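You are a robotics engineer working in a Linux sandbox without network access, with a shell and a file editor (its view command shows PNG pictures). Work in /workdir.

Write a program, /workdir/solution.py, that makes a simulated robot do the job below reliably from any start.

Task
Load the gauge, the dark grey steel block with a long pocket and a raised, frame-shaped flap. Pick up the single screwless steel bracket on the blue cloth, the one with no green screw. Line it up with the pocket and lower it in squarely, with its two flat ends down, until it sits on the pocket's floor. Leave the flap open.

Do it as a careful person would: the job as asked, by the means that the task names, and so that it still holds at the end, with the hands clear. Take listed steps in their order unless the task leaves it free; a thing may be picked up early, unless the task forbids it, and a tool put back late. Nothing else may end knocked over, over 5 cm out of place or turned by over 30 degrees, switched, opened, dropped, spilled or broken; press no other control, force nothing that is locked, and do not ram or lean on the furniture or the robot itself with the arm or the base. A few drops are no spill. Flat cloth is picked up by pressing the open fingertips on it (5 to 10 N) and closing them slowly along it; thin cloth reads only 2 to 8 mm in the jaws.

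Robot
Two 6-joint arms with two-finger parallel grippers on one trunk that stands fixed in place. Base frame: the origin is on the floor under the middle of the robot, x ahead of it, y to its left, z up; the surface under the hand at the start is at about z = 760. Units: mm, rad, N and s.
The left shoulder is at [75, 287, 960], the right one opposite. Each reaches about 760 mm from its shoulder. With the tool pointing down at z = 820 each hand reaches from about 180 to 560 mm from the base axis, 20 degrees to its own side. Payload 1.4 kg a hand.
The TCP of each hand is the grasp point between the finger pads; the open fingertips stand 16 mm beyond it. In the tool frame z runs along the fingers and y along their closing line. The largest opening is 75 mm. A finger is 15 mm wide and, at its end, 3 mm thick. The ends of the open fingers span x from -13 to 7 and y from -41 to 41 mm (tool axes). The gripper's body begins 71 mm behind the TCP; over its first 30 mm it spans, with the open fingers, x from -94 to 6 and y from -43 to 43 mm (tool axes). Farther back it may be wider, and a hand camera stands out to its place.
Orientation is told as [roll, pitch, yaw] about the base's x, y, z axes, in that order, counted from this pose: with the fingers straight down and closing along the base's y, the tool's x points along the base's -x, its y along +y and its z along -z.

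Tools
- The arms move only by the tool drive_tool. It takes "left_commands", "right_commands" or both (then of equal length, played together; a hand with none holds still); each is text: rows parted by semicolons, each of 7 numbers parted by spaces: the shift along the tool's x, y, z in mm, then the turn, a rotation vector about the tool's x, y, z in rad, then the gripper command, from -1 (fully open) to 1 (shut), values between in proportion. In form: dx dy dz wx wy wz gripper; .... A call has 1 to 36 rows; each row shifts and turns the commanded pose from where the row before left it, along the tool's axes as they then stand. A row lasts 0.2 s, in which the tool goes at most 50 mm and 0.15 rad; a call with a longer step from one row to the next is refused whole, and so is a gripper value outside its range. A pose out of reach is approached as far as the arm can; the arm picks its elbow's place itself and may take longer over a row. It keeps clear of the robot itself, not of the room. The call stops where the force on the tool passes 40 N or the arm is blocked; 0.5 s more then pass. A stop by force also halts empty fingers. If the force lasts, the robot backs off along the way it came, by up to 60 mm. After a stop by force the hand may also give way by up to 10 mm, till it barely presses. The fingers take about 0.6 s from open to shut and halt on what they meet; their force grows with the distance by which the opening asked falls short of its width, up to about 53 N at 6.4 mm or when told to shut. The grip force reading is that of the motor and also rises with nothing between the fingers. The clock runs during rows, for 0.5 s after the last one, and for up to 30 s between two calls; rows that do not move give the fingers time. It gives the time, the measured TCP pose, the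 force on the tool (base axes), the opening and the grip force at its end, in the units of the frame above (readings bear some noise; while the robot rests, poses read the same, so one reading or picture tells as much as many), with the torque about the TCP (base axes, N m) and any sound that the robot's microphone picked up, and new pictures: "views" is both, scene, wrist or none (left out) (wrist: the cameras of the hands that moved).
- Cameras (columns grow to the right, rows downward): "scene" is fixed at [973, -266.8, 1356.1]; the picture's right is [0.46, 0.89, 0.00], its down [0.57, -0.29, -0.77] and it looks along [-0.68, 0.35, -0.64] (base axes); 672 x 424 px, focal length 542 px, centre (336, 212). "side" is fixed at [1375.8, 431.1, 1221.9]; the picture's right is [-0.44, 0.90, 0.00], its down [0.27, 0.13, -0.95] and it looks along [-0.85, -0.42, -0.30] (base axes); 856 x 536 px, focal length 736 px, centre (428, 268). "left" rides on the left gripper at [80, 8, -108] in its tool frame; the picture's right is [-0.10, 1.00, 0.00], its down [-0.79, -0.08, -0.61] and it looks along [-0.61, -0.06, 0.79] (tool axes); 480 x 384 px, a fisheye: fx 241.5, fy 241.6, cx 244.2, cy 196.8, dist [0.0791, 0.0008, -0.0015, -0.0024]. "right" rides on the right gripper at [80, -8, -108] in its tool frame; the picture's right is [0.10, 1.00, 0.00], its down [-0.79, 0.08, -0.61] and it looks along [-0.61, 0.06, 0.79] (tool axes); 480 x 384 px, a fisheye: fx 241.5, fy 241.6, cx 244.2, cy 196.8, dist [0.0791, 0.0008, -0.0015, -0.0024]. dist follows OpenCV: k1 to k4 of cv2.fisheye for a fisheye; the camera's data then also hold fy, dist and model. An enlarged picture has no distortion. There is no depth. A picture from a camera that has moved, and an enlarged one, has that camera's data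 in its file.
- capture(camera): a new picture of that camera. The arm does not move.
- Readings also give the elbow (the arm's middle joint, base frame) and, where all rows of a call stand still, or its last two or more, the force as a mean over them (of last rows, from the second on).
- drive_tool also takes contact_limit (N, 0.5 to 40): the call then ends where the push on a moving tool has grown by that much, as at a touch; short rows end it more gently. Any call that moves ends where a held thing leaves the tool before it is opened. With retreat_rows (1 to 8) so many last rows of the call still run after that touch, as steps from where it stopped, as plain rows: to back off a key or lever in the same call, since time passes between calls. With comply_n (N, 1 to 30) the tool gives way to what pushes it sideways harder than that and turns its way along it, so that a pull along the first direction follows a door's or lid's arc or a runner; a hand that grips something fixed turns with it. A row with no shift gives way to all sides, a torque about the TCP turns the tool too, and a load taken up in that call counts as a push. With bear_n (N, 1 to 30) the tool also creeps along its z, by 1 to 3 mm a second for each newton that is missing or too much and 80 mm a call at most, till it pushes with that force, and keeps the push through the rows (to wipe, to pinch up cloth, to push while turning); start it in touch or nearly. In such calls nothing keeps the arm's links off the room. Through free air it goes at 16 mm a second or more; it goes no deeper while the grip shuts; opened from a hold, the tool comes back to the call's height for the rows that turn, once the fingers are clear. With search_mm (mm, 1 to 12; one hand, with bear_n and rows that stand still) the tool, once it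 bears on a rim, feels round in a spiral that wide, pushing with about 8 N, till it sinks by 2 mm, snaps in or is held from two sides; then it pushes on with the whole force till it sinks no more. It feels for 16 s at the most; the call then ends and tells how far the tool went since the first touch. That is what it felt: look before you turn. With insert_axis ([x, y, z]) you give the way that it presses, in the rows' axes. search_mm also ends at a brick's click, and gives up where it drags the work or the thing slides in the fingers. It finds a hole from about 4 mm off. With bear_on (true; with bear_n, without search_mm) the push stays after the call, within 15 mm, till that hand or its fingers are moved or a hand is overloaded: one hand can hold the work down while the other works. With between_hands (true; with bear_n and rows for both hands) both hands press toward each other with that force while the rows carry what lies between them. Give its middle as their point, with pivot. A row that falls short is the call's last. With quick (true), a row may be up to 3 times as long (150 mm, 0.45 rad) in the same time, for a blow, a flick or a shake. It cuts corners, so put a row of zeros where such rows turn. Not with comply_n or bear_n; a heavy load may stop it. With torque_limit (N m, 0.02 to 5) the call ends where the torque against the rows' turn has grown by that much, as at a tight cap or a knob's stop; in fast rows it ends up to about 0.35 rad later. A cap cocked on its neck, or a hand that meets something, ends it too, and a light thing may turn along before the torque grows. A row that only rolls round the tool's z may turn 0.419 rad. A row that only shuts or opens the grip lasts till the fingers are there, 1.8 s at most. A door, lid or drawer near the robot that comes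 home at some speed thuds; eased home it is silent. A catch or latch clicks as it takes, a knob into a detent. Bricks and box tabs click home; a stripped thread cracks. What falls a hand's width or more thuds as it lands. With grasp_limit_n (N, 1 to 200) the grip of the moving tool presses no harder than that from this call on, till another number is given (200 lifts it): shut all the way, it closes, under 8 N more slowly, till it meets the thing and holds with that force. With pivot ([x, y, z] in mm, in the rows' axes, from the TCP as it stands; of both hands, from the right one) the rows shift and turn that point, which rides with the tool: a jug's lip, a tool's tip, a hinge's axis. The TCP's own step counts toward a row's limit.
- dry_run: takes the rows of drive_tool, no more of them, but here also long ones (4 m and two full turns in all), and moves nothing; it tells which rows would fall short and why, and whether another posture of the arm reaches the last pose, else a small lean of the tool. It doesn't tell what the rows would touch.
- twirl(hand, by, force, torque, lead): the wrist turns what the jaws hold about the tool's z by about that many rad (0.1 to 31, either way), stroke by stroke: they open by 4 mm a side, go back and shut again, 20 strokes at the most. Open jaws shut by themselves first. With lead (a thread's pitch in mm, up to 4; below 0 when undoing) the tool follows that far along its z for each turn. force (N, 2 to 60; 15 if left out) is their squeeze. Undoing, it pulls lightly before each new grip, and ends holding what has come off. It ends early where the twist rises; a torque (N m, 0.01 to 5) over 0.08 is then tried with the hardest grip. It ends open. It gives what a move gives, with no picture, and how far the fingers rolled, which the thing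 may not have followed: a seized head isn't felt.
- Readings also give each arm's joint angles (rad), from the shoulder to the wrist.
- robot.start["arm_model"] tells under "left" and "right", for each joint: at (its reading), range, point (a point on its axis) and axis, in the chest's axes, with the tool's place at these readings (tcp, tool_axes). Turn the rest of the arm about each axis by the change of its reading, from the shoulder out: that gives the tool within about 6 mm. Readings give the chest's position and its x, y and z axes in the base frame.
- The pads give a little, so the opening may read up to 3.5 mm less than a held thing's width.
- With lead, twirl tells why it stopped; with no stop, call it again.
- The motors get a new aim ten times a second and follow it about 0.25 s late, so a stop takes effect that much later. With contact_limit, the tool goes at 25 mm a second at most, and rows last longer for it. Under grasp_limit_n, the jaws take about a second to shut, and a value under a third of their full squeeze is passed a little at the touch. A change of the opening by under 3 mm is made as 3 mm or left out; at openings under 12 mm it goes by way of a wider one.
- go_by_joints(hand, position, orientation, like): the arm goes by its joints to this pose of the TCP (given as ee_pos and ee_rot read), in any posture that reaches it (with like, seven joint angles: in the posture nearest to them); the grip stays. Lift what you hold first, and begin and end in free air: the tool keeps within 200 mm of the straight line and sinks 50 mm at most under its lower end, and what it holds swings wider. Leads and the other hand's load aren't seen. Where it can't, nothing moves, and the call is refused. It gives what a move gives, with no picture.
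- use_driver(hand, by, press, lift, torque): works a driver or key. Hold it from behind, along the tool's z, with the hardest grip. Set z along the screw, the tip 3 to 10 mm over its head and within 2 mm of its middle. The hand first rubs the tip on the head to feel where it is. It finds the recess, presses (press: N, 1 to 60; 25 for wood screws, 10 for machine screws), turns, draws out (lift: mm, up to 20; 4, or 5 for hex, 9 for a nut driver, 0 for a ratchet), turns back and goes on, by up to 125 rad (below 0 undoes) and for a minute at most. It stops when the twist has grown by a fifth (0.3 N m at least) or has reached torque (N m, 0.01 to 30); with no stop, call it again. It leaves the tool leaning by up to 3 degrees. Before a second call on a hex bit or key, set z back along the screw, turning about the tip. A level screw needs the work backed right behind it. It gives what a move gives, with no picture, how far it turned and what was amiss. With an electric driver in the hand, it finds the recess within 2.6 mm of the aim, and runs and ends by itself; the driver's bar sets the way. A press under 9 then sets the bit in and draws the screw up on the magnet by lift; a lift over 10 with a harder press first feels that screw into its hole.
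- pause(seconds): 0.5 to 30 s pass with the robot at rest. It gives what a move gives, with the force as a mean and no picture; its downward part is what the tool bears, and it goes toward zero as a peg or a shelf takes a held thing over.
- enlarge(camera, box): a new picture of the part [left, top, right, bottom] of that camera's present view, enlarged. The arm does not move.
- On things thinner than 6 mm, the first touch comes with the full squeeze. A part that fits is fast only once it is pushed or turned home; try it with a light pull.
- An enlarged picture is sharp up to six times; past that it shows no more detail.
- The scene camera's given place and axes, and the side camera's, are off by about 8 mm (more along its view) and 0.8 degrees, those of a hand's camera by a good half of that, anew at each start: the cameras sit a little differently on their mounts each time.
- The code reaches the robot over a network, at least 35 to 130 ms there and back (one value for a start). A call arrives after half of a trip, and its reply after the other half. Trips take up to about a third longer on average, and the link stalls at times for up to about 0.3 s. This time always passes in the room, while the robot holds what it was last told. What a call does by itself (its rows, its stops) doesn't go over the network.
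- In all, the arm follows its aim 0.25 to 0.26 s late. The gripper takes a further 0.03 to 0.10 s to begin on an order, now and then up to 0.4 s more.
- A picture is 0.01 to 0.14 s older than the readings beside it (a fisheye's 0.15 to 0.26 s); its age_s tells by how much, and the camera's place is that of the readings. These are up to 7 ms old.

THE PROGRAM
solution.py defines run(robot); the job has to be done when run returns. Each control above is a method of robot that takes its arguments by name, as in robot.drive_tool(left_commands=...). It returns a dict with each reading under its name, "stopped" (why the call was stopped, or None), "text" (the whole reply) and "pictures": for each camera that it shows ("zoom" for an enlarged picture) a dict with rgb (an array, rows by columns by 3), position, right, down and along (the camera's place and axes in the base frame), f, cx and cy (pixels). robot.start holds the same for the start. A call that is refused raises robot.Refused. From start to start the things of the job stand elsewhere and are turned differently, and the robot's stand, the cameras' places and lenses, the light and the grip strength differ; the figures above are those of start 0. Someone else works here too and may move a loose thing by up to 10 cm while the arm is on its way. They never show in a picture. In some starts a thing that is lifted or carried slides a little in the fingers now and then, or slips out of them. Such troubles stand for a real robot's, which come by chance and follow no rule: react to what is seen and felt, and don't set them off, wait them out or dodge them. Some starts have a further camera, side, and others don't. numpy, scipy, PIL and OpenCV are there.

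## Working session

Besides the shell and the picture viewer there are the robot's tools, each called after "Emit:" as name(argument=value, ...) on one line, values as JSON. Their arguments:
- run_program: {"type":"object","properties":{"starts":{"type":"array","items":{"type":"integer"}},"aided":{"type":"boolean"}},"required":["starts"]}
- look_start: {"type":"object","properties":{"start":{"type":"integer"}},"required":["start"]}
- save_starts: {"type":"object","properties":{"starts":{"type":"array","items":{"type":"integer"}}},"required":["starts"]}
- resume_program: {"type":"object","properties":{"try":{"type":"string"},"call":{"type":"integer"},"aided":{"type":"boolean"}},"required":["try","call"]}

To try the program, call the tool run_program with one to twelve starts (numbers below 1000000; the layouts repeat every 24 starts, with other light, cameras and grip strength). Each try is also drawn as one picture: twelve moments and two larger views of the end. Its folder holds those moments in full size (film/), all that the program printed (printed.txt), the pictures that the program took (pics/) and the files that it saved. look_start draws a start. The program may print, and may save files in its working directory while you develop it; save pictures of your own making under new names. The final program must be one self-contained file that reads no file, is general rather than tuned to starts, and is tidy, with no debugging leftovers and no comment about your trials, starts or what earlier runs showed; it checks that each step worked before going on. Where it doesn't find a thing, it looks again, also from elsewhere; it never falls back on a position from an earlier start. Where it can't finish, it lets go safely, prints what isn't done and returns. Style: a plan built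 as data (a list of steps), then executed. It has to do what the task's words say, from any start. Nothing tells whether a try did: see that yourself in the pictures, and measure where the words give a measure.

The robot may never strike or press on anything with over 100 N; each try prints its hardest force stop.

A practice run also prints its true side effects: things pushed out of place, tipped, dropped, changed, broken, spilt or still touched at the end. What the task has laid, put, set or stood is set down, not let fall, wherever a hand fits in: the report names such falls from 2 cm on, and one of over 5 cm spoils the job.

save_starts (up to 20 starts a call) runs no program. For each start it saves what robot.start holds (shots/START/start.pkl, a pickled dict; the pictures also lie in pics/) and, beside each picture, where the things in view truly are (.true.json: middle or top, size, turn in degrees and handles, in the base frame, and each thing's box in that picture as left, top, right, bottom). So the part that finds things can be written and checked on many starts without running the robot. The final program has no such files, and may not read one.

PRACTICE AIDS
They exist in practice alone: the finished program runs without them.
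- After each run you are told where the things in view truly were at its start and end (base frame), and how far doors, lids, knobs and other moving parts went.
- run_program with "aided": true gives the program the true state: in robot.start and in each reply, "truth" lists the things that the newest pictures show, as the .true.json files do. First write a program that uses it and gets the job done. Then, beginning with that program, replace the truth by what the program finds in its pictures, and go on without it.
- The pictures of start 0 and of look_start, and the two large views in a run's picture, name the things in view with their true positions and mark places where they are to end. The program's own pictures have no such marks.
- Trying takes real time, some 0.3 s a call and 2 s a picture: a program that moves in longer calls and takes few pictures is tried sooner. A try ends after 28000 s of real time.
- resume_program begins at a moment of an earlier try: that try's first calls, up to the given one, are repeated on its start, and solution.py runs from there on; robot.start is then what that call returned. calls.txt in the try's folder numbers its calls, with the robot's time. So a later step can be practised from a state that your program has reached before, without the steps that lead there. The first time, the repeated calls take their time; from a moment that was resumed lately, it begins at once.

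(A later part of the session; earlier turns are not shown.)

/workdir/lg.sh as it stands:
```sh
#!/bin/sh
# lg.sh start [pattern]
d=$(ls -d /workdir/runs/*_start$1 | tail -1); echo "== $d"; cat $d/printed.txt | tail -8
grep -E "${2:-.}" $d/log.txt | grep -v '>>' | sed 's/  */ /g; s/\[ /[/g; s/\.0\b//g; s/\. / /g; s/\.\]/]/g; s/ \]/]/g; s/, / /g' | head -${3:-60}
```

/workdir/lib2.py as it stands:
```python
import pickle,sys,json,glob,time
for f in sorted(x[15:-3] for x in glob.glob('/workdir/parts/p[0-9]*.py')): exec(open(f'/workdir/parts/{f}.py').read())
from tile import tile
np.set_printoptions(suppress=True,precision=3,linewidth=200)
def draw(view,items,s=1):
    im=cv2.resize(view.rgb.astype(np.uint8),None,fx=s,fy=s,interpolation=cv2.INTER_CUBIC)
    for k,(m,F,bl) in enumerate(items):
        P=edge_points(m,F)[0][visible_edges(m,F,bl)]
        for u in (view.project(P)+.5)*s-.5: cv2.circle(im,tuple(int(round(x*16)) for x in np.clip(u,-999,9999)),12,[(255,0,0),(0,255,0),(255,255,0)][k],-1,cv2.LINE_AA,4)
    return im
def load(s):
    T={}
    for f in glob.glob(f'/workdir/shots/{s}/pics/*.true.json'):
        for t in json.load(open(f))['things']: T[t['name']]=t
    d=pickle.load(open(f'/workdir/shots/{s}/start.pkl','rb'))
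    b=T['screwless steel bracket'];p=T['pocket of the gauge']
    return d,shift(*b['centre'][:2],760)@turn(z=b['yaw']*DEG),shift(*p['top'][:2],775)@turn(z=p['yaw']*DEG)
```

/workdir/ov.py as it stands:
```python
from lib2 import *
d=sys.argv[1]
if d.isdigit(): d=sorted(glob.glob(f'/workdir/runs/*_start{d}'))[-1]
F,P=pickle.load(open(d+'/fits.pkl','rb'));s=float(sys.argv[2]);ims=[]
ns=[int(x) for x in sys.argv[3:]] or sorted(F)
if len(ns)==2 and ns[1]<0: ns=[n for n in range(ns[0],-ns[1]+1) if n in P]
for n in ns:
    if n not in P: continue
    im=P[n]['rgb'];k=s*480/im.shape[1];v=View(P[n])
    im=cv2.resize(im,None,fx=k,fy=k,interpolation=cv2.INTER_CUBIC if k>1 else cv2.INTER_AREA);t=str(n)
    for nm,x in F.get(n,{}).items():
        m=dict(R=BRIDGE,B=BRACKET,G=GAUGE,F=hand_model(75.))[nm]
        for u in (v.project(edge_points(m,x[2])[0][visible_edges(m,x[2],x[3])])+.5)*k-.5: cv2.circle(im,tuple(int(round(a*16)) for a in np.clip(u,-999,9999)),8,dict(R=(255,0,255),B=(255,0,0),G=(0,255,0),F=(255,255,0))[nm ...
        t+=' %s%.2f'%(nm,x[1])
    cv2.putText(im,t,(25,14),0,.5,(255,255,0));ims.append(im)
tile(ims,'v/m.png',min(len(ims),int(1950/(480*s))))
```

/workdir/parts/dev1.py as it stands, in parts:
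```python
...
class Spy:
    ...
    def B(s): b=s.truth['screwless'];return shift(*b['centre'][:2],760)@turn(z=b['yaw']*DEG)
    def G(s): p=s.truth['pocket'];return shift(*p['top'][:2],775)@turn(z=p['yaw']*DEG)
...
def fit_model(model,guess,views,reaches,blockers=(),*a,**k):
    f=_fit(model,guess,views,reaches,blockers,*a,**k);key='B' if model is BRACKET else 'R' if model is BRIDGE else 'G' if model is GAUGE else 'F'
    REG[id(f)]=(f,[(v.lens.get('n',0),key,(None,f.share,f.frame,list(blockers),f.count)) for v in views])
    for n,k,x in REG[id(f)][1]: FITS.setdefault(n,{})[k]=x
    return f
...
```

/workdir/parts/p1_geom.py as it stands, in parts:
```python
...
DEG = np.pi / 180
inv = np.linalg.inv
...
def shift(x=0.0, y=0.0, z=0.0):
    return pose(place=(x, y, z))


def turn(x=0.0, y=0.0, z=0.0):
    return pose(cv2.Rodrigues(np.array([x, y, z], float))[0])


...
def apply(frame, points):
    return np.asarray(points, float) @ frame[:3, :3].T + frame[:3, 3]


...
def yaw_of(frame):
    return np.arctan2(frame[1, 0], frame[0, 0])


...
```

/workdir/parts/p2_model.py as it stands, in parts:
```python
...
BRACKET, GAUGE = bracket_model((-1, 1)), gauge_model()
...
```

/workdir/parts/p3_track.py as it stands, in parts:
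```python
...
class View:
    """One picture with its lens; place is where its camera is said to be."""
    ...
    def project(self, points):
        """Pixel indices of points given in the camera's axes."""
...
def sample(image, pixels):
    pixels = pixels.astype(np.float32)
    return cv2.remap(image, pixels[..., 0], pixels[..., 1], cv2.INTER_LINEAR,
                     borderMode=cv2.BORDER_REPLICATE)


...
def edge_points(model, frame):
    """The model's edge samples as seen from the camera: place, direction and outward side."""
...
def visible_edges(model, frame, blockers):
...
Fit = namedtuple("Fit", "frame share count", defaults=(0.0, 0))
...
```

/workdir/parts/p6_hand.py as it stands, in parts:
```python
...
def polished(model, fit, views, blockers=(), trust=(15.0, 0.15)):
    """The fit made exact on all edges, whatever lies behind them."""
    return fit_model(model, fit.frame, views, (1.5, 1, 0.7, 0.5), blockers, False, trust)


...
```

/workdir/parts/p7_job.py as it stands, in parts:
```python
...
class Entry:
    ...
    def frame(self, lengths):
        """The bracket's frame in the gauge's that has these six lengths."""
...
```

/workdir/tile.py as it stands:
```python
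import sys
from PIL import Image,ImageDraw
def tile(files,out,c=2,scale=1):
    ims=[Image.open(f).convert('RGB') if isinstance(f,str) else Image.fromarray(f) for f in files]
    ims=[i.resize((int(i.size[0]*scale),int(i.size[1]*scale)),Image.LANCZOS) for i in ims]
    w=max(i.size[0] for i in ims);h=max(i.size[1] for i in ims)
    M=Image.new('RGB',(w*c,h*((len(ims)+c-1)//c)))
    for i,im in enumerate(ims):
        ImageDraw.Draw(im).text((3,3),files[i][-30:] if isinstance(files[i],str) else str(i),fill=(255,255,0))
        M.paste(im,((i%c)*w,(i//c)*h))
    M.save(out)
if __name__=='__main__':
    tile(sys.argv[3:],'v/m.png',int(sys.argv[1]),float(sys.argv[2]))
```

```bash
cd /workdir && ./lg.sh 11 ' L |plan |play|jaws' 200 | cut -c1-110 | sed -n '79,96p;120,128p;138,175p' | sed 's/G0[^ ]* B[^ ]* //'; ./lg.sh 22 'plan |play|jaws|sight|!!|afar| L 5' 60 | cut -c1-130
```

```text
211 L 0 [2.7 2.9 2.8 14.4 18.6 3.9] F [1 -2 0] lag [4 3 3 -1 7 4] [788 816]
213 L 0 [2.9 1.4 1.9 11.7 15.5 3.2] F [2 -4 0] lag [2 3 3 -3 5 2] [785 813]
215 L 0 [3.4 3.3 3.8 9.4 13.7 3.5] F [0 -1 0] lag [4 2 10 -8 8 7] [783 811]
217 L 0 [3.7 2.8 2.4 6.6 11 3.6] F [-0 0 1] lag [4 4 8 -8 6 3] [780 809]
219 L 0 [3 4.3 4 5.9 10 3.8] F [1 1 3] lag [5 6 13 -11 8 2] [780 808]
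221 L 0 [3 3.6 3.7 2.9 7.2 3.7] F [1 4 0] lag [5 6 11 -7 8 4] [777 805]
223 L 0 [2.7 3.2 3.3 0 4.4 3.7] F [-0 -0 2] lag [5 3 15 -9 9 5] [774 802]
225 L 0 [2.6 3.3 3.4 -1.3 2.8 3.7] F [0 0 2] lag [4 5 18 -15 9 5] [773 801]
227 L 0 [2.6 3.1 3.2 -1.6 2.6 3.7] F [-0 1 3] lag [3 6 17 -15 10 5] [772 801]
229 L 0 [2.5 3.2 3.3 -1.8 2.5 3.7] F [0 0 3] lag [3 6 18 -16 11 5] [772 801]
231 L 0 [2.5 3.3 3.4 -1.8 2.5 3.7] F [-1 0 2] lag [3 8 16 -13 10 5] [772 801]
233 L 0 [2.4 3.3 3.5 -1.8 2.4 3.7] F [0 1 4] lag [2 8 16 -13 10 6] [772 801]
235 L 0 [2.4 3.4 3.5 -1.9 2.3 3.7] F [-1 1 3] lag [2 8 16 -13 10 6] [772 801]
237 L 0 [2.3 3.5 3.6 -1.9 2.3 3.8] F [-1 -0 2] lag [1 7 16 -11 9 5] [772 801]
239 L 0 [2.3 3.5 3.7 -1.9 2.3 3.8] F [0 0 2] lag [2 8 13 -8 8 7] [772 801]
241 L 0 [2.3 3.6 3.7 -1.9 2.3 3.8] F [-0 -2 3] lag [1 8 13 -7 9 7] [772 801]
244 L - [3 2.2 2.5 13.2 18.5 3.9] F [-1 2 -3] lag [-1 -29 19 -11 4 -2] [787 816]
246 L 0 [2.7 2.6 2.9 12.3 17.1 3.9] F [-1 2 1] lag [-2 -3 9 -4 1 -2] [786 815]
294 L 5 [0.3 1 0.4 -4.5 -3.8 1.6] F [2 -6 2] lag [3 21 -6 2 -26 11] [770 792]
296 L 5 [0.4 1.2 0.5 -4.3 -3.6 0.6] F [1 -2 4] lag [3 16 5 -11 -22 4] [770 791]
298 L 5 [0.3 1.3 0.8 -4.1 -3.9 -0.1] F [1 -6 3] lag [1 22 1 -9 -25 -0] [770 791]
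300 L 5 [1.6 1.2 0.9 -4.3 -3.6 0.1] F [0 -6 3] lag [1 22 2 -11 -21 -5] [770 791]
302 L 5 [1.7 1 1.2 -4.1 -2.9 -0.3] F [1 -4 3] lag [2 28 -6 -7 -22 -4] [770 791]
304 L 5 [1.6 1 1.2 -3.8 -3.3 -0.3] F [1 -3 3] lag [3 22 4 -21 -24 0] [770 791]
306 L 5 [1.6 0.9 1.2 -3.8 -3.3 -0.3] F [1 -1 4] lag [2 24 3 -21 -25 1] [770 791]
308 L 5 [1.7 0.9 1.3 -3.9 -3.2 -0.4] F [1 -2 5] lag [2 23 6 -24 -22 5] [770 791]
311 L - [2.6 0.6 0.6 17 19.5 3.4] F [-0 1 -1] lag [7 -15 1 1 12 7] [791 817]
331 L 0 [2.2 5 4.7 -3 5.9 3.9] F [2 -3 3] lag [2 15 11 -10 10 2] [772 803]
333 L 1 [1.7 5.1 5 -3.2 4.9 4] F [-1 0 1] lag [-0 -4 14 -8 -13 1] [772 803]
335 L 1 [1.7 5.1 5 -3.2 2.9 3.9] F [-1 1 1] lag [3 -3 15 -5 -18 3] [772 801]
337 L 1 [0.6 5.2 5 -2.9 1.8 3.6] F [-0 2 1] lag [7 -3 15 -3 -17 8] [772 800]
339 L 1 [1.7 5 5 -3.2 1.9 3.9] F [1 6 0] lag [13 -20 26 -10 -14 11] [772 800]
341 L 1 [1.6 4.7 4.6 -3.4 1.8 4] F [3 3 -0] lag [15 -15 11 4 -20 14] [772 800]
343 L 1 [1.6 4.6 4.4 -3.5 2.3 4.1] F [3 1 0] lag [16 -1 3 15 -25 16] [772 800]
345 L 1 [1.6 0 0.1 -3.4 2.5 3.5] F [3 -4 -0] lag [15 2 2 2 -27 15] [772 800]
347 L 1 [1.6 -0 -0 -3.5 2.8 3.4] F [2 1 1] lag [14 3 4 -10 -29 14] [772 800]
 plan set it down for a better grip ['right' '[430 -360 760 0 0 -100]']
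 plan look at the gauge ['right' '[-0 -9 22 -180 36 -90]']
 plan pick up the bracket ['right' 'grip w67 [-0 -9 22 0 -36 90] cost 0.50']
 plan G [516.32 -188.95 775 -0 0 -90.86] B [510.38 -194.03 787.62 4.23 -4.02 -90.86]
352 << make_plan cpu 1.2 ([509 -189 797] -91 6 [783 811])
354 jaws B1.00/271 [-0 0.4 0.4 0.5 0.5 -0.3] 10.3
379 jaws B0.94/404 [-0.6 0 -0.4 0.2 0 0.4] 75
382 jaws B0.99/379 [0.1 0.2 -1.2 -0.2 0 0.3] 66.5
387 play [-19 5]
388 jaws B0.94/367 [-0 -0.2 0.1 0.4 -0.2 -0.3] 66.5
391 L - [-0.8 7.3 7.2 8.4 12 3.6] F [2 -8 1] lag [-1 6 -6 5 7 -5] [784 812]
393 L 0 [2.6 5.2 4.8 3.6 8.1 3.8] F [0 -5 0] lag [-2 7 -7 1 7 -4] [779 808]
395 L 0 [4 3.9 3.7 0.1 4.9 4] F [-0 -1 2] lag [-1 5 3 -12 9 -2] [777 806]
397 L 0 [3.3 -3.8 -3.5 2.8 7 3] F [-0 0 2] lag [0 8 12 -9 6 1] [779 806]
399 L 0 [4.6 -0.3 -0 0.1 4.7 3.4] F [-1 3 -1] lag [0 -18 12 1 4 0] [776 804]
401 L 0 [5.2 1.5 1.8 1.7 6.5 3.5] F [-2 5 -2] lag [1 -21 11 3 1 -1] [778 806]
403 L 0 [6.2 4.8 4.8 -1.1 3.9 3.9] F [1 -1 1] lag [2 4 2 -3 0 5] [775 804]
405 L 0 [5 4.1 3.9 -2.4 2.3 3.7] F [0 -2 1] lag [4 7 5 -13 4 7] [773 802]
407 L 1 [0.1 2.7 2.2 -3.6 0.8 3.7] F [2 -5 1] lag [6 9 -1 -6 8 11] [772 801]
409 L 1 [0.3 2.2 2.4 -3.6 1 3.6] F [2 -3 1] lag [10 10 -4 -7 11 13] [772 801]
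411 L 2 [0.3 1.2 1.3 -4.2 -0.3 3.5] F [-0 1 1] lag [1 7 3 -17 -17 13] [772 800]
413 L 2 [0.2 1.1 1.1 -4.3 -2.7 3.7] F [0 -1 1] lag [0 4 11 -24 -20 13] [772 797]
415 L 3 [0.1 0.9 0.8 -5.9 -5.8 3.5] F [-0 0 3] lag [0 6 3 -17 -13 12] [770 794]
417 L 3 [0.1 0.9 0.8 -5.8 -5.8 3.6] F [1 -4 2] lag [0 9 -4 -14 -12 9] [770 794]
419 L 4 [0.1 0.9 0.8 -5.2 -5.8 3] F [0 -1 1] lag [1 -6 1 -27 -4 8] [770 794]
421 L 5 [0.1 0.9 0.8 -5 -5.7 2.1] F [-0 2 0] lag [2 -13 12 -40 3 8] [770 794]
423 L 5 [0.1 0.9 0.9 -5.1 -5.7 1.1] F [-1 2 0] lag [5 -9 12 -39 10 8] [770 793]
425 L 5 [0 0.8 0.7 -5.4 -5.5 -0.2] F [-0 1 1] lag [3 -10 12 -36 8 7] [770 791]
427 L 5 [0.1 0.8 0.8 -5.7 -5.5 -0.4] F [2 -1 4] lag [2 5 9 -33 8 9] [770 791]
== /workdir/runs/015_start22
could not line it up with the pocket: the right hand stopped: it fell short
could not pick up the bracket: the bracket needs another grip
could not pick up the bracket: the bracket is not where it was
2 afar G0.91/458 [427 -211 -47]
4 afar B0.96/440 [453 89 99]
 plan look at the gauge ['right' '[-0 -9 22 180 36 -90]']
 plan pick up the bracket ['right' 'grip w67 [0 9 22 0 -36 -90] cost 0.50']
 plan G [426.64 -211.4 775 0 0 -46.99] B [453.5 88.87 760 0 0 98.61]
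4 << make_plan cpu 1 ([446 86 770] 99 0 [760 780])
9 sight right G0.98/600 [-3.2 -7.3 -3.4] bias [-0.9 -1.6 -1.6]
11 sight right B1.00/453 [-9.2 2.6 -3.2] bias [-4.7 -3.4 0.1]
14 sight right B0.99/476 [-0.5 0.5 0] bias [-4.7 -3.5 0.2]
17 sight right B1.00/488 [-0.3 -0.1 0.1] bias [-4.4 -3.6 0.2]
20 jaws B0.99/392 [0.2 -0.2 0 -0 -0 -0.1] 75
23 jaws B1.00/351 [0 0.1 -0.4 0.1 0 0.1] 66.4
25 afar G0.90/451 [423 -219 -50]
26 !! line_up Setback('the right hand stopped: it fell short') ([311 -147 809] 121 1 [798 819])
28 afar G0.92/463 [423 -219 -50]
 plan set it down for a better grip ['right' '[350 -40 760 0 0 160]']
 plan look at the gauge ['right' '[12 -1 28 174 12 179]']
 plan pick up the bracket ['right' 'grip w12 [-12 1 28 6 -12 179] cost 0.30']
 plan G [423.44 -218.69 775 -0 0 -50.38] B [309.82 -144.98 795.06 0.52 0.43 117.24]
29 << make_plan cpu 1.1 ([310 -147 808] 121 1 [798 819])
31 jaws B1.00/354 [0 0 0 -0.1 0 -0] 66.4
47 sight right G0.99/688 [4.5 -2.1 -0.8] bias [-0.3 -0.8 0.7]
49 sight right G0.95/363 [-16.9 1.3 0.2] bias [-3.2 -1.8 0.4]
50 sight right B0.92/387 [6.8 1.6 179.1] bias [-1.1 -1.3 0.6]
50 !! pick_up Setback('the bracket needs another grip') ([356 -43 770] 163 0 [760 780])
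52 afar G0.90/451 [428 -221 -51]
54 afar B0.99/391 [365 -47 159]
 plan look at the gauge ['right' '[12 -1 28 174 12 179]']
 plan pick up the bracket ['right' 'grip w12 [-12 1 28 6 -12 179] cost 0.30']
 plan G [427.84 -220.76 775 0 0 -51.05] B [365.44 -46.69 760 -0 0 158.83]
54 << make_plan cpu 1.1 ([356 -43 770] 163 0 [760 780])
56 sight right G0.98/640 [0.4 0.7 0.1] bias [-0.4 -0.8 1]
58 sight right G0.92/392 [-16.4 2 0.1] bias [-3.2 -1.9 0.3]
59 sight right B0.89/320 [-7.7 8.9 0.4] bias [-1.6 -1.6 0.3]
62 sight right B0.99/368 [12.9 -29.6 0.4] bias [-1.5 -1.5 0.3]
65 sight right B0.27/121 R0.55/96 None bias [-1.5 -1.5 0.3]
65 !! pick_up Setback('the bracket is not where it was') ([390 -103 770] 164 0 [760 780])
68 afar G0.90/450 [428 -220 -51]
70 afar B0.97/396 [399 -106 160]
 plan look at the gauge ['right' '[12 -1 28 174 12 179]']
 plan pick up the bracket ['right' 'grip w67 [0 1 22 0 -4 -90] cost 0.37']
 plan set it down for a better grip ['right' '[350 -40 760 0 0 160]']
 plan pick up the bracket ['right' 'grip w12 [-12 1 28 6 -12 179] cost 0.30']
 plan G [428.29 -220.08 775 0 -0 -50.94] B [399.18 -105.85 760 -0 0 159.8]
71 << make_plan cpu 1.6 ([390 -103 770] 164 0 [760 780])
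73 sight right G0.98/654 [-0.2 -0.2 -0.2] bias [-0.3 -0.7 1]
75 sight right G0.99/527 [-17.4 2.5 0.3] bias [-0.8 -0.6 0.2]
76 sight right B0.96/420 [-11.6 4.8 0.3] bias [-0.6 -0.5 0.1]
79 sight right B0.99/442 [-1.1 0.2 -0.1] bias [-0.2 -0.4 -0]
82 sight right B1.00/409 [-0.1 0.1 -0.1] bias [-0.3 -0.4 0.1]
86 jaws B1.00/328 [0.1 -0 -0.2 -0.1 -0.1 -0] 75
89 jaws B0.99/336 [0.1 -1.1 0.4 0 -0.1 -0.2] 66.4
91 jaws B1.00/338 [0 0 0 0 -0 0] 66.4
107 sight right G0.95/367 [-17 0.1 0.1] bias [-3.4 -1.8 0.4]
108 sight right B0.95/416 [8.3 2.4 0.2] bias [-2 -1.5 0.4]
111 sight right B0.95/404 [-0.1 0.7 -0.1] bias [-1.4 -1.6 0.3]
114 sight right B0.93/388 [-0.1 0.4 -0] bias [-1.3 -1.5 0.2]
123 jaws B0.98/398 [0.6 -0.7 0.6 -0.1 0.2 0.2] 32.3
127 jaws B0.94/275 [0.4 -0 0.1 0.1 0.3 -0.1] 10.1
129 afar G0.89/449 [428 -220 -51]
```

```bash
cd /workdir && python3 ov.py 11 2 298 306
```

```text
(no output)
```

View /workdir/v/m.png

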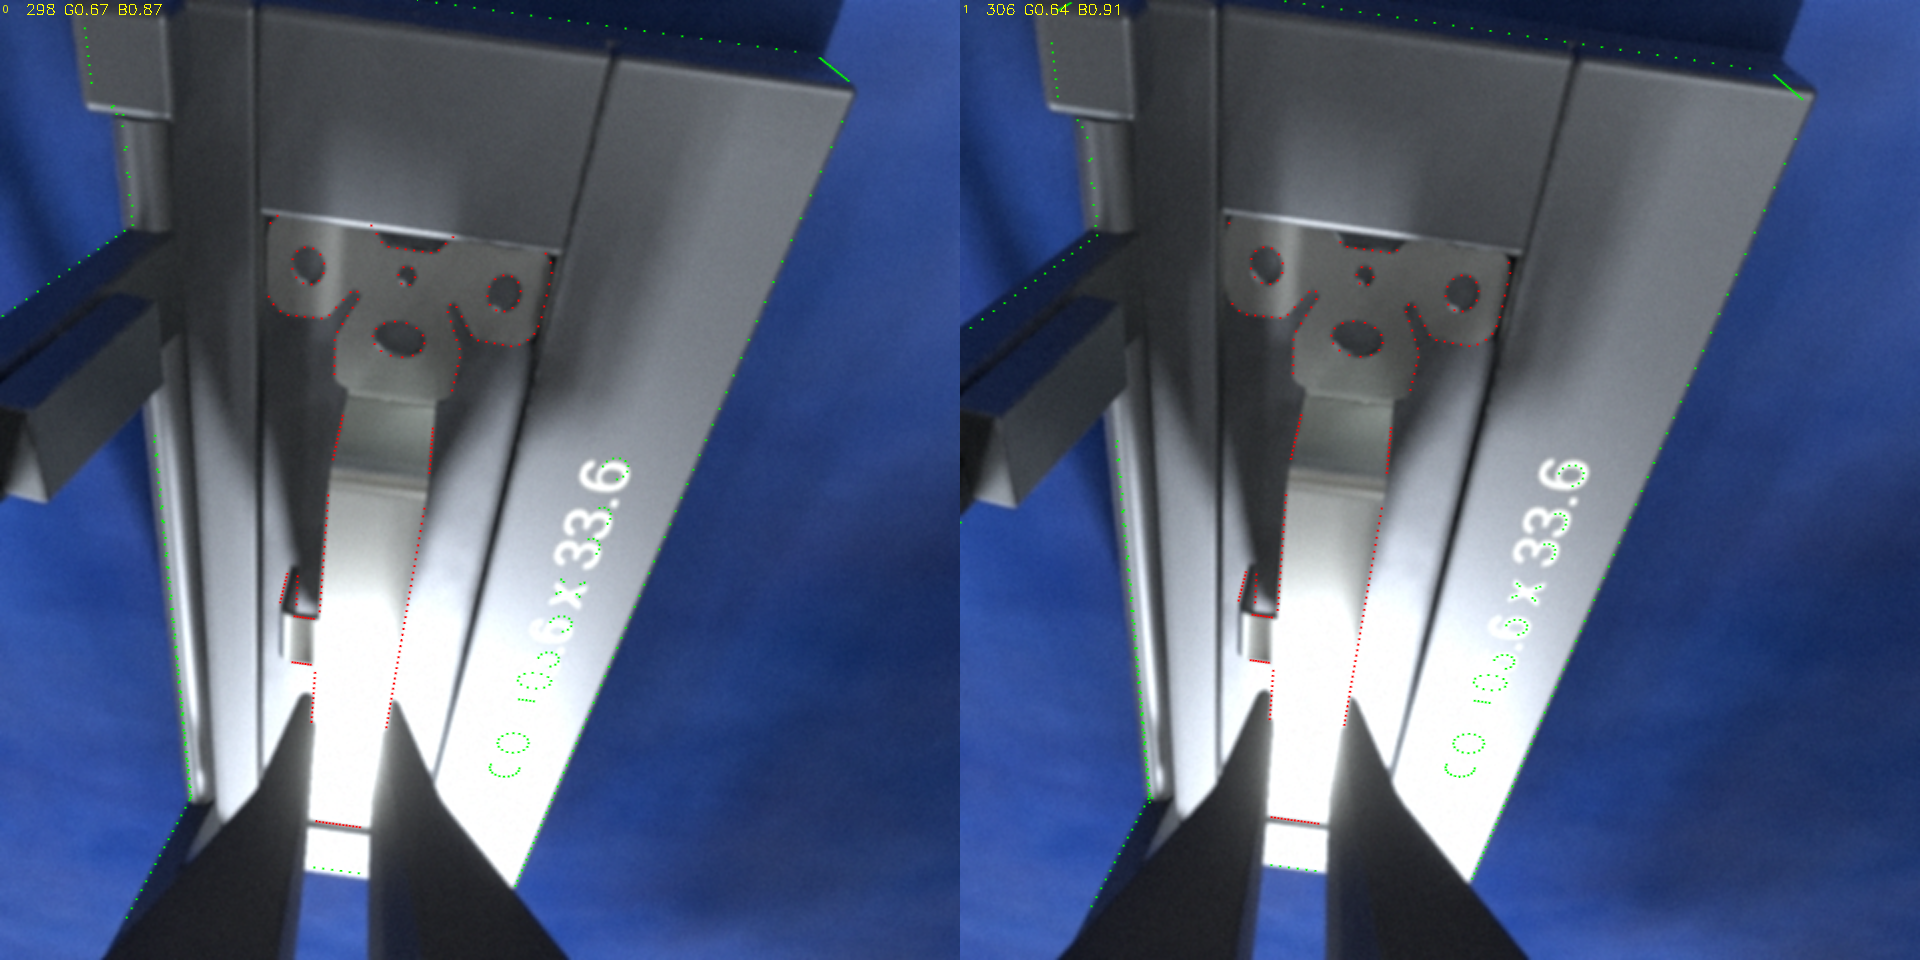

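```bash
cd /workdir && cat lib2.py; ls; cat > t12.py <<'E'
from lib2 import *
F,P=pickle.load(open('runs/015_start11/fits.pkl','rb'))
n=int(sys.argv[1]);v=View(P[n]);G=F[n]['G'];B=F[n]['B']
print({k:x for k,x in P[n].items() if k!='rgb'},P[n]['rgb'].shape)
def six(T): return np.r_[T[:3,3],Rotation.from_matrix(T[:3,:3]).as_euler('xyz')/DEG].round(2)
print(six(inv(G[2])@B[2]))
rel=inv(G[2])@B[2]
ideal=shift(z=-6)@turn(z=round(yaw_of(rel)/np.pi)*np.pi)
g0=B[2]@inv(ideal)
ims=[]
for fs in (0.98,0.99,1,1.01,1.02,1.03):
    p=dict(P[n]);p['f']*=fs
    if 'fy' in p: p['fy']*=fs
    v=View(p)
    b=polished(BRACKET,fit_model(BRACKET,B[2],[v],(2,1.5),B[3],False),[v],B[3])
    f=polished(GAUGE,Fit(b.frame@inv(ideal)),[v],G[3])
    print(fs,'B %.2f %d G %.2f %d'%(b.share,b.count,f.share,f.count),six(inv(f.frame)@b.frame))
    if fs==1:
      for fr in (g0,f.frame):
        im=P[n]['rgb'];k=960/im.shape[1];im=cv2.resize(im,None,fx=k,fy=k,interpolation=cv2.INTER_CUBIC)
        for u in (v.project(edge_points(GAUGE,fr)[0][visible_edges(GAUGE,fr,G[3])])+.5)*k-.5: cv2.circle(im,tuple(int(round(a*16)) for a in np.clip(u,-999,9999)),16,(0,255,0),-1,cv2.LINE_AA,4)
        ims.append(im)
tile(ims,'v/m.png',2)
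E
python3 t12.py 306
```

```text
import pickle,sys,json,glob,time
for f in sorted(x[15:-3] for x in glob.glob('/workdir/parts/p[0-9]*.py')): exec(open(f'/workdir/parts/{f}.py').read())
from tile import tile
np.set_printoptions(suppress=True,precision=3,linewidth=200)
def draw(view,items,s=1):
    im=cv2.resize(view.rgb.astype(np.uint8),None,fx=s,fy=s,interpolation=cv2.INTER_CUBIC)
    for k,(m,F,bl) in enumerate(items):
        P=edge_points(m,F)[0][visible_edges(m,F,bl)]
        for u in (view.project(P)+.5)*s-.5: cv2.circle(im,tuple(int(round(x*16)) for x in np.clip(u,-999,9999)),12,[(255,0,0),(0,255,0),(255,255,0)][k],-1,cv2.LINE_AA,4)
    return im
def load(s):
    T={}
    for f in glob.glob(f'/workdir/shots/{s}/pics/*.true.json'):
        for t in json.load(open(f))['things']: T[t['name']]=t
    d=pickle.load(open(f'/workdir/shots/{s}/start.pkl','rb'))
    b=T['screwless steel bracket'];p=T['pocket of the gauge']
    return d,shift(*b['centre'][:2],760)@turn(z=b['yaw']*DEG),shift(*p['top'][:2],775)@turn(z=p['yaw']*DEG)
__pycache__
ba.py
bak
ed.py
good_dev_014.py
lg.sh
lib.py
lib2.py
lst.py
mk.sh
mont.py
ov.py
parts
pics
plot.py
rect.py
runs
shots
sm.sh
solution.py
st.py
start0
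t1.py
t10.py
t11.py
t12.py
t13.py
t14.py
t15.py
t16.py
t17.py
t18.py
t2.py
t3.py
t4.py
t5.py
t6.py
t7.py
t8.py
t9.py
tile.py
v
{'position': array([ 521.9, -282.7,  878.6]), 'right': array([-0.997, -0.075, -0.019]), 'down': array([-0.061,  0.617,  0.785]), 'along': array([-0.047,  0.783, -0.62 ]), 'f': 415.9, 'cx': 175.2, 'cy': 406.0, 'age_s': 0.205, 'n': 306} (480, 480, 3)
[ 1.25  0.77 -3.74 -0.57 -0.26  0.14]
0.98 B 0.89 204 G 0.75 236 [ 0.37  0.25 -4.87 -0.75  0.35  0.02]
0.99 B 0.91 209 G 0.77 232 [ 0.13  0.06 -5.68 -1.47  0.2   0.06]
1 B 0.91 216 G 0.67 218 [ 0.34  0.04 -5.47 -1.5   0.03  0.19]
1.01 B 0.87 211 G 0.63 211 [ 0.58  0.27 -5.32 -1.42  0.1  -0.02]
1.02 B 0.86 208 G 0.59 194 [ 0.39  0.07 -5.2  -0.58 -0.05  0.12]
1.03 B 0.86 227 G 0.54 184 [ 0.47 -0.05 -5.04 -0.37 -0.09  0.25]
```

View /workdir/v/m.png

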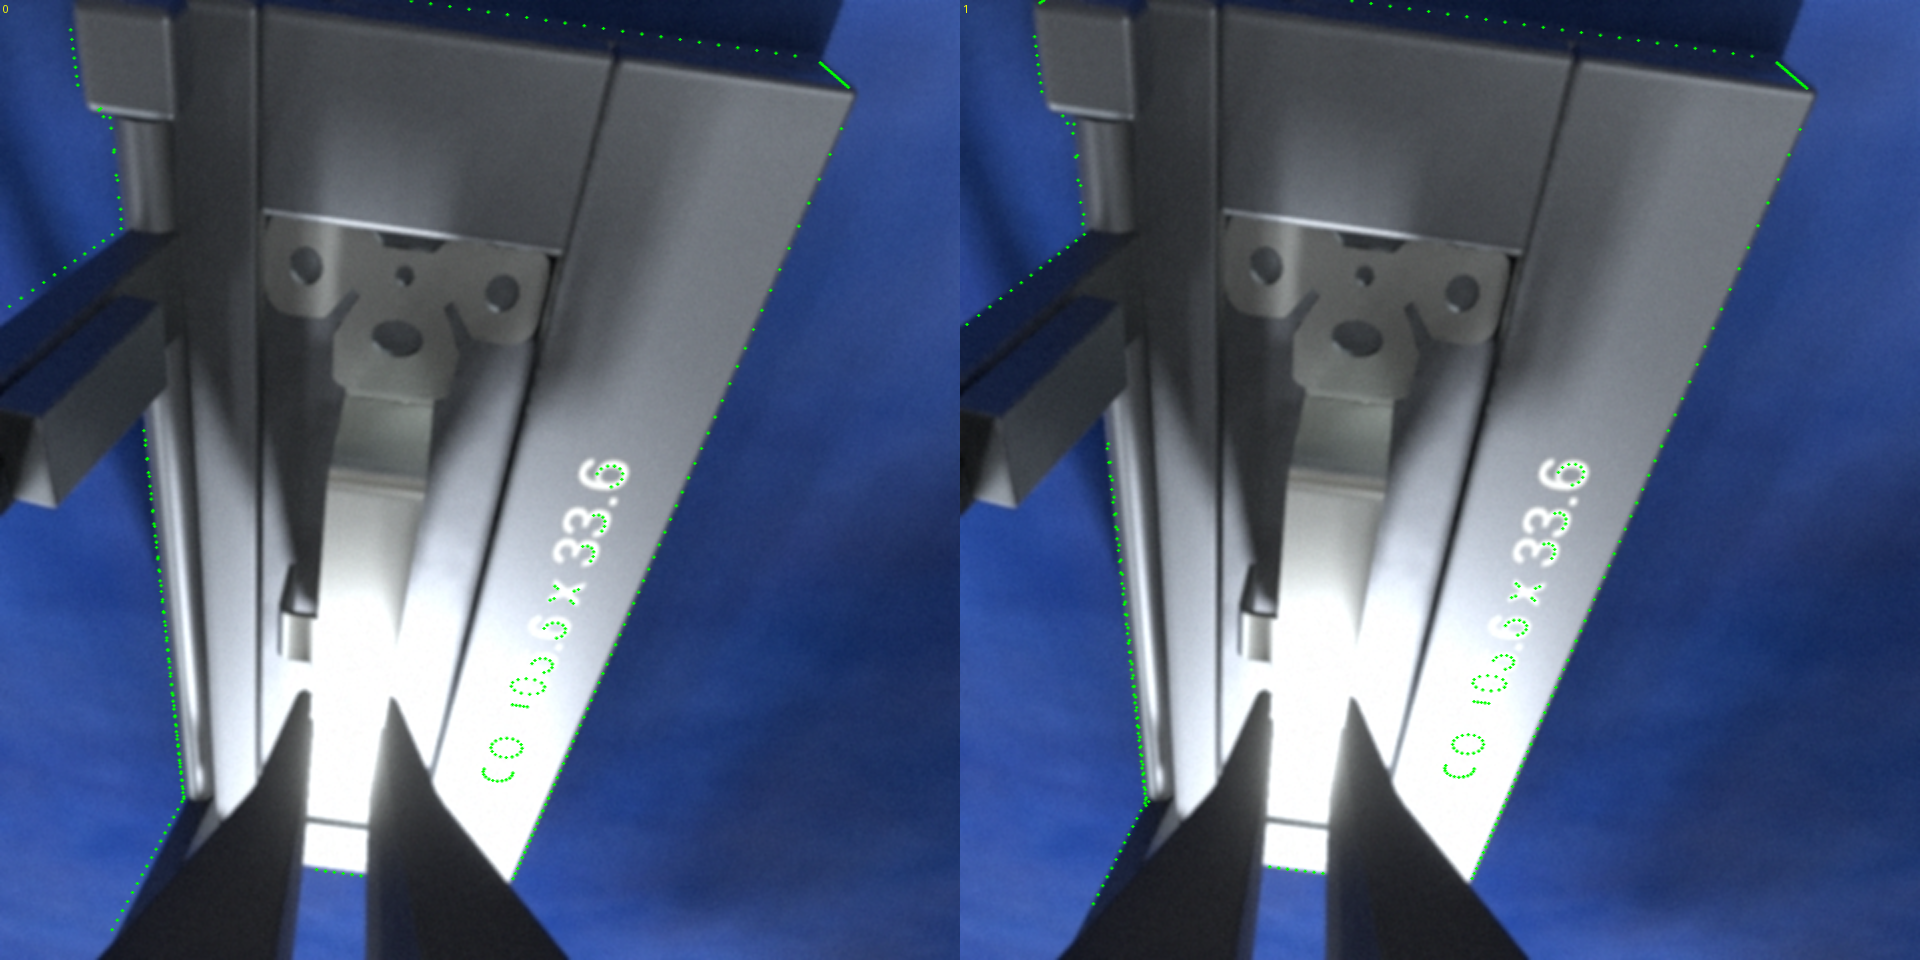

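```bash
cd /workdir && cat > t12.py <<'E'
from lib2 import *
ims=[]
for d in sorted(glob.glob('runs/01[45]_*')):
    F,P=pickle.load(open(d+'/fits.pkl','rb'))
    ns=[n for n in F if 'G' in F[n] and 'B' in F[n] and F[n]['G'][1]>0.85]
    if not ns: continue
    n=ns[0];v=View(P[n]);G=F[n]['G'][2]
    x,y=np.meshgrid(np.arange(-75,75,.25),np.arange(38,-44,-.25))
    px=v.project(apply(G,np.stack([x,y,0*x],-1)))
    im=sample(v.rgb,px);im=np.clip(255*(im/255)**0.7,0,255).astype(np.uint8)
    for X,Y in product((-53.3,53.3),(-16.8,16.8)): cv2.circle(im,(int((X+75)*4),int((38-Y)*4)),1,(255,0,0),-1)
    cv2.putText(im,d[-7:],(40,20),0,.6,(255,255,0));ims.append(im)
tile(ims[:12],'v/m.png',3)
E
python3 t12.py
```

```text
(no output)
```

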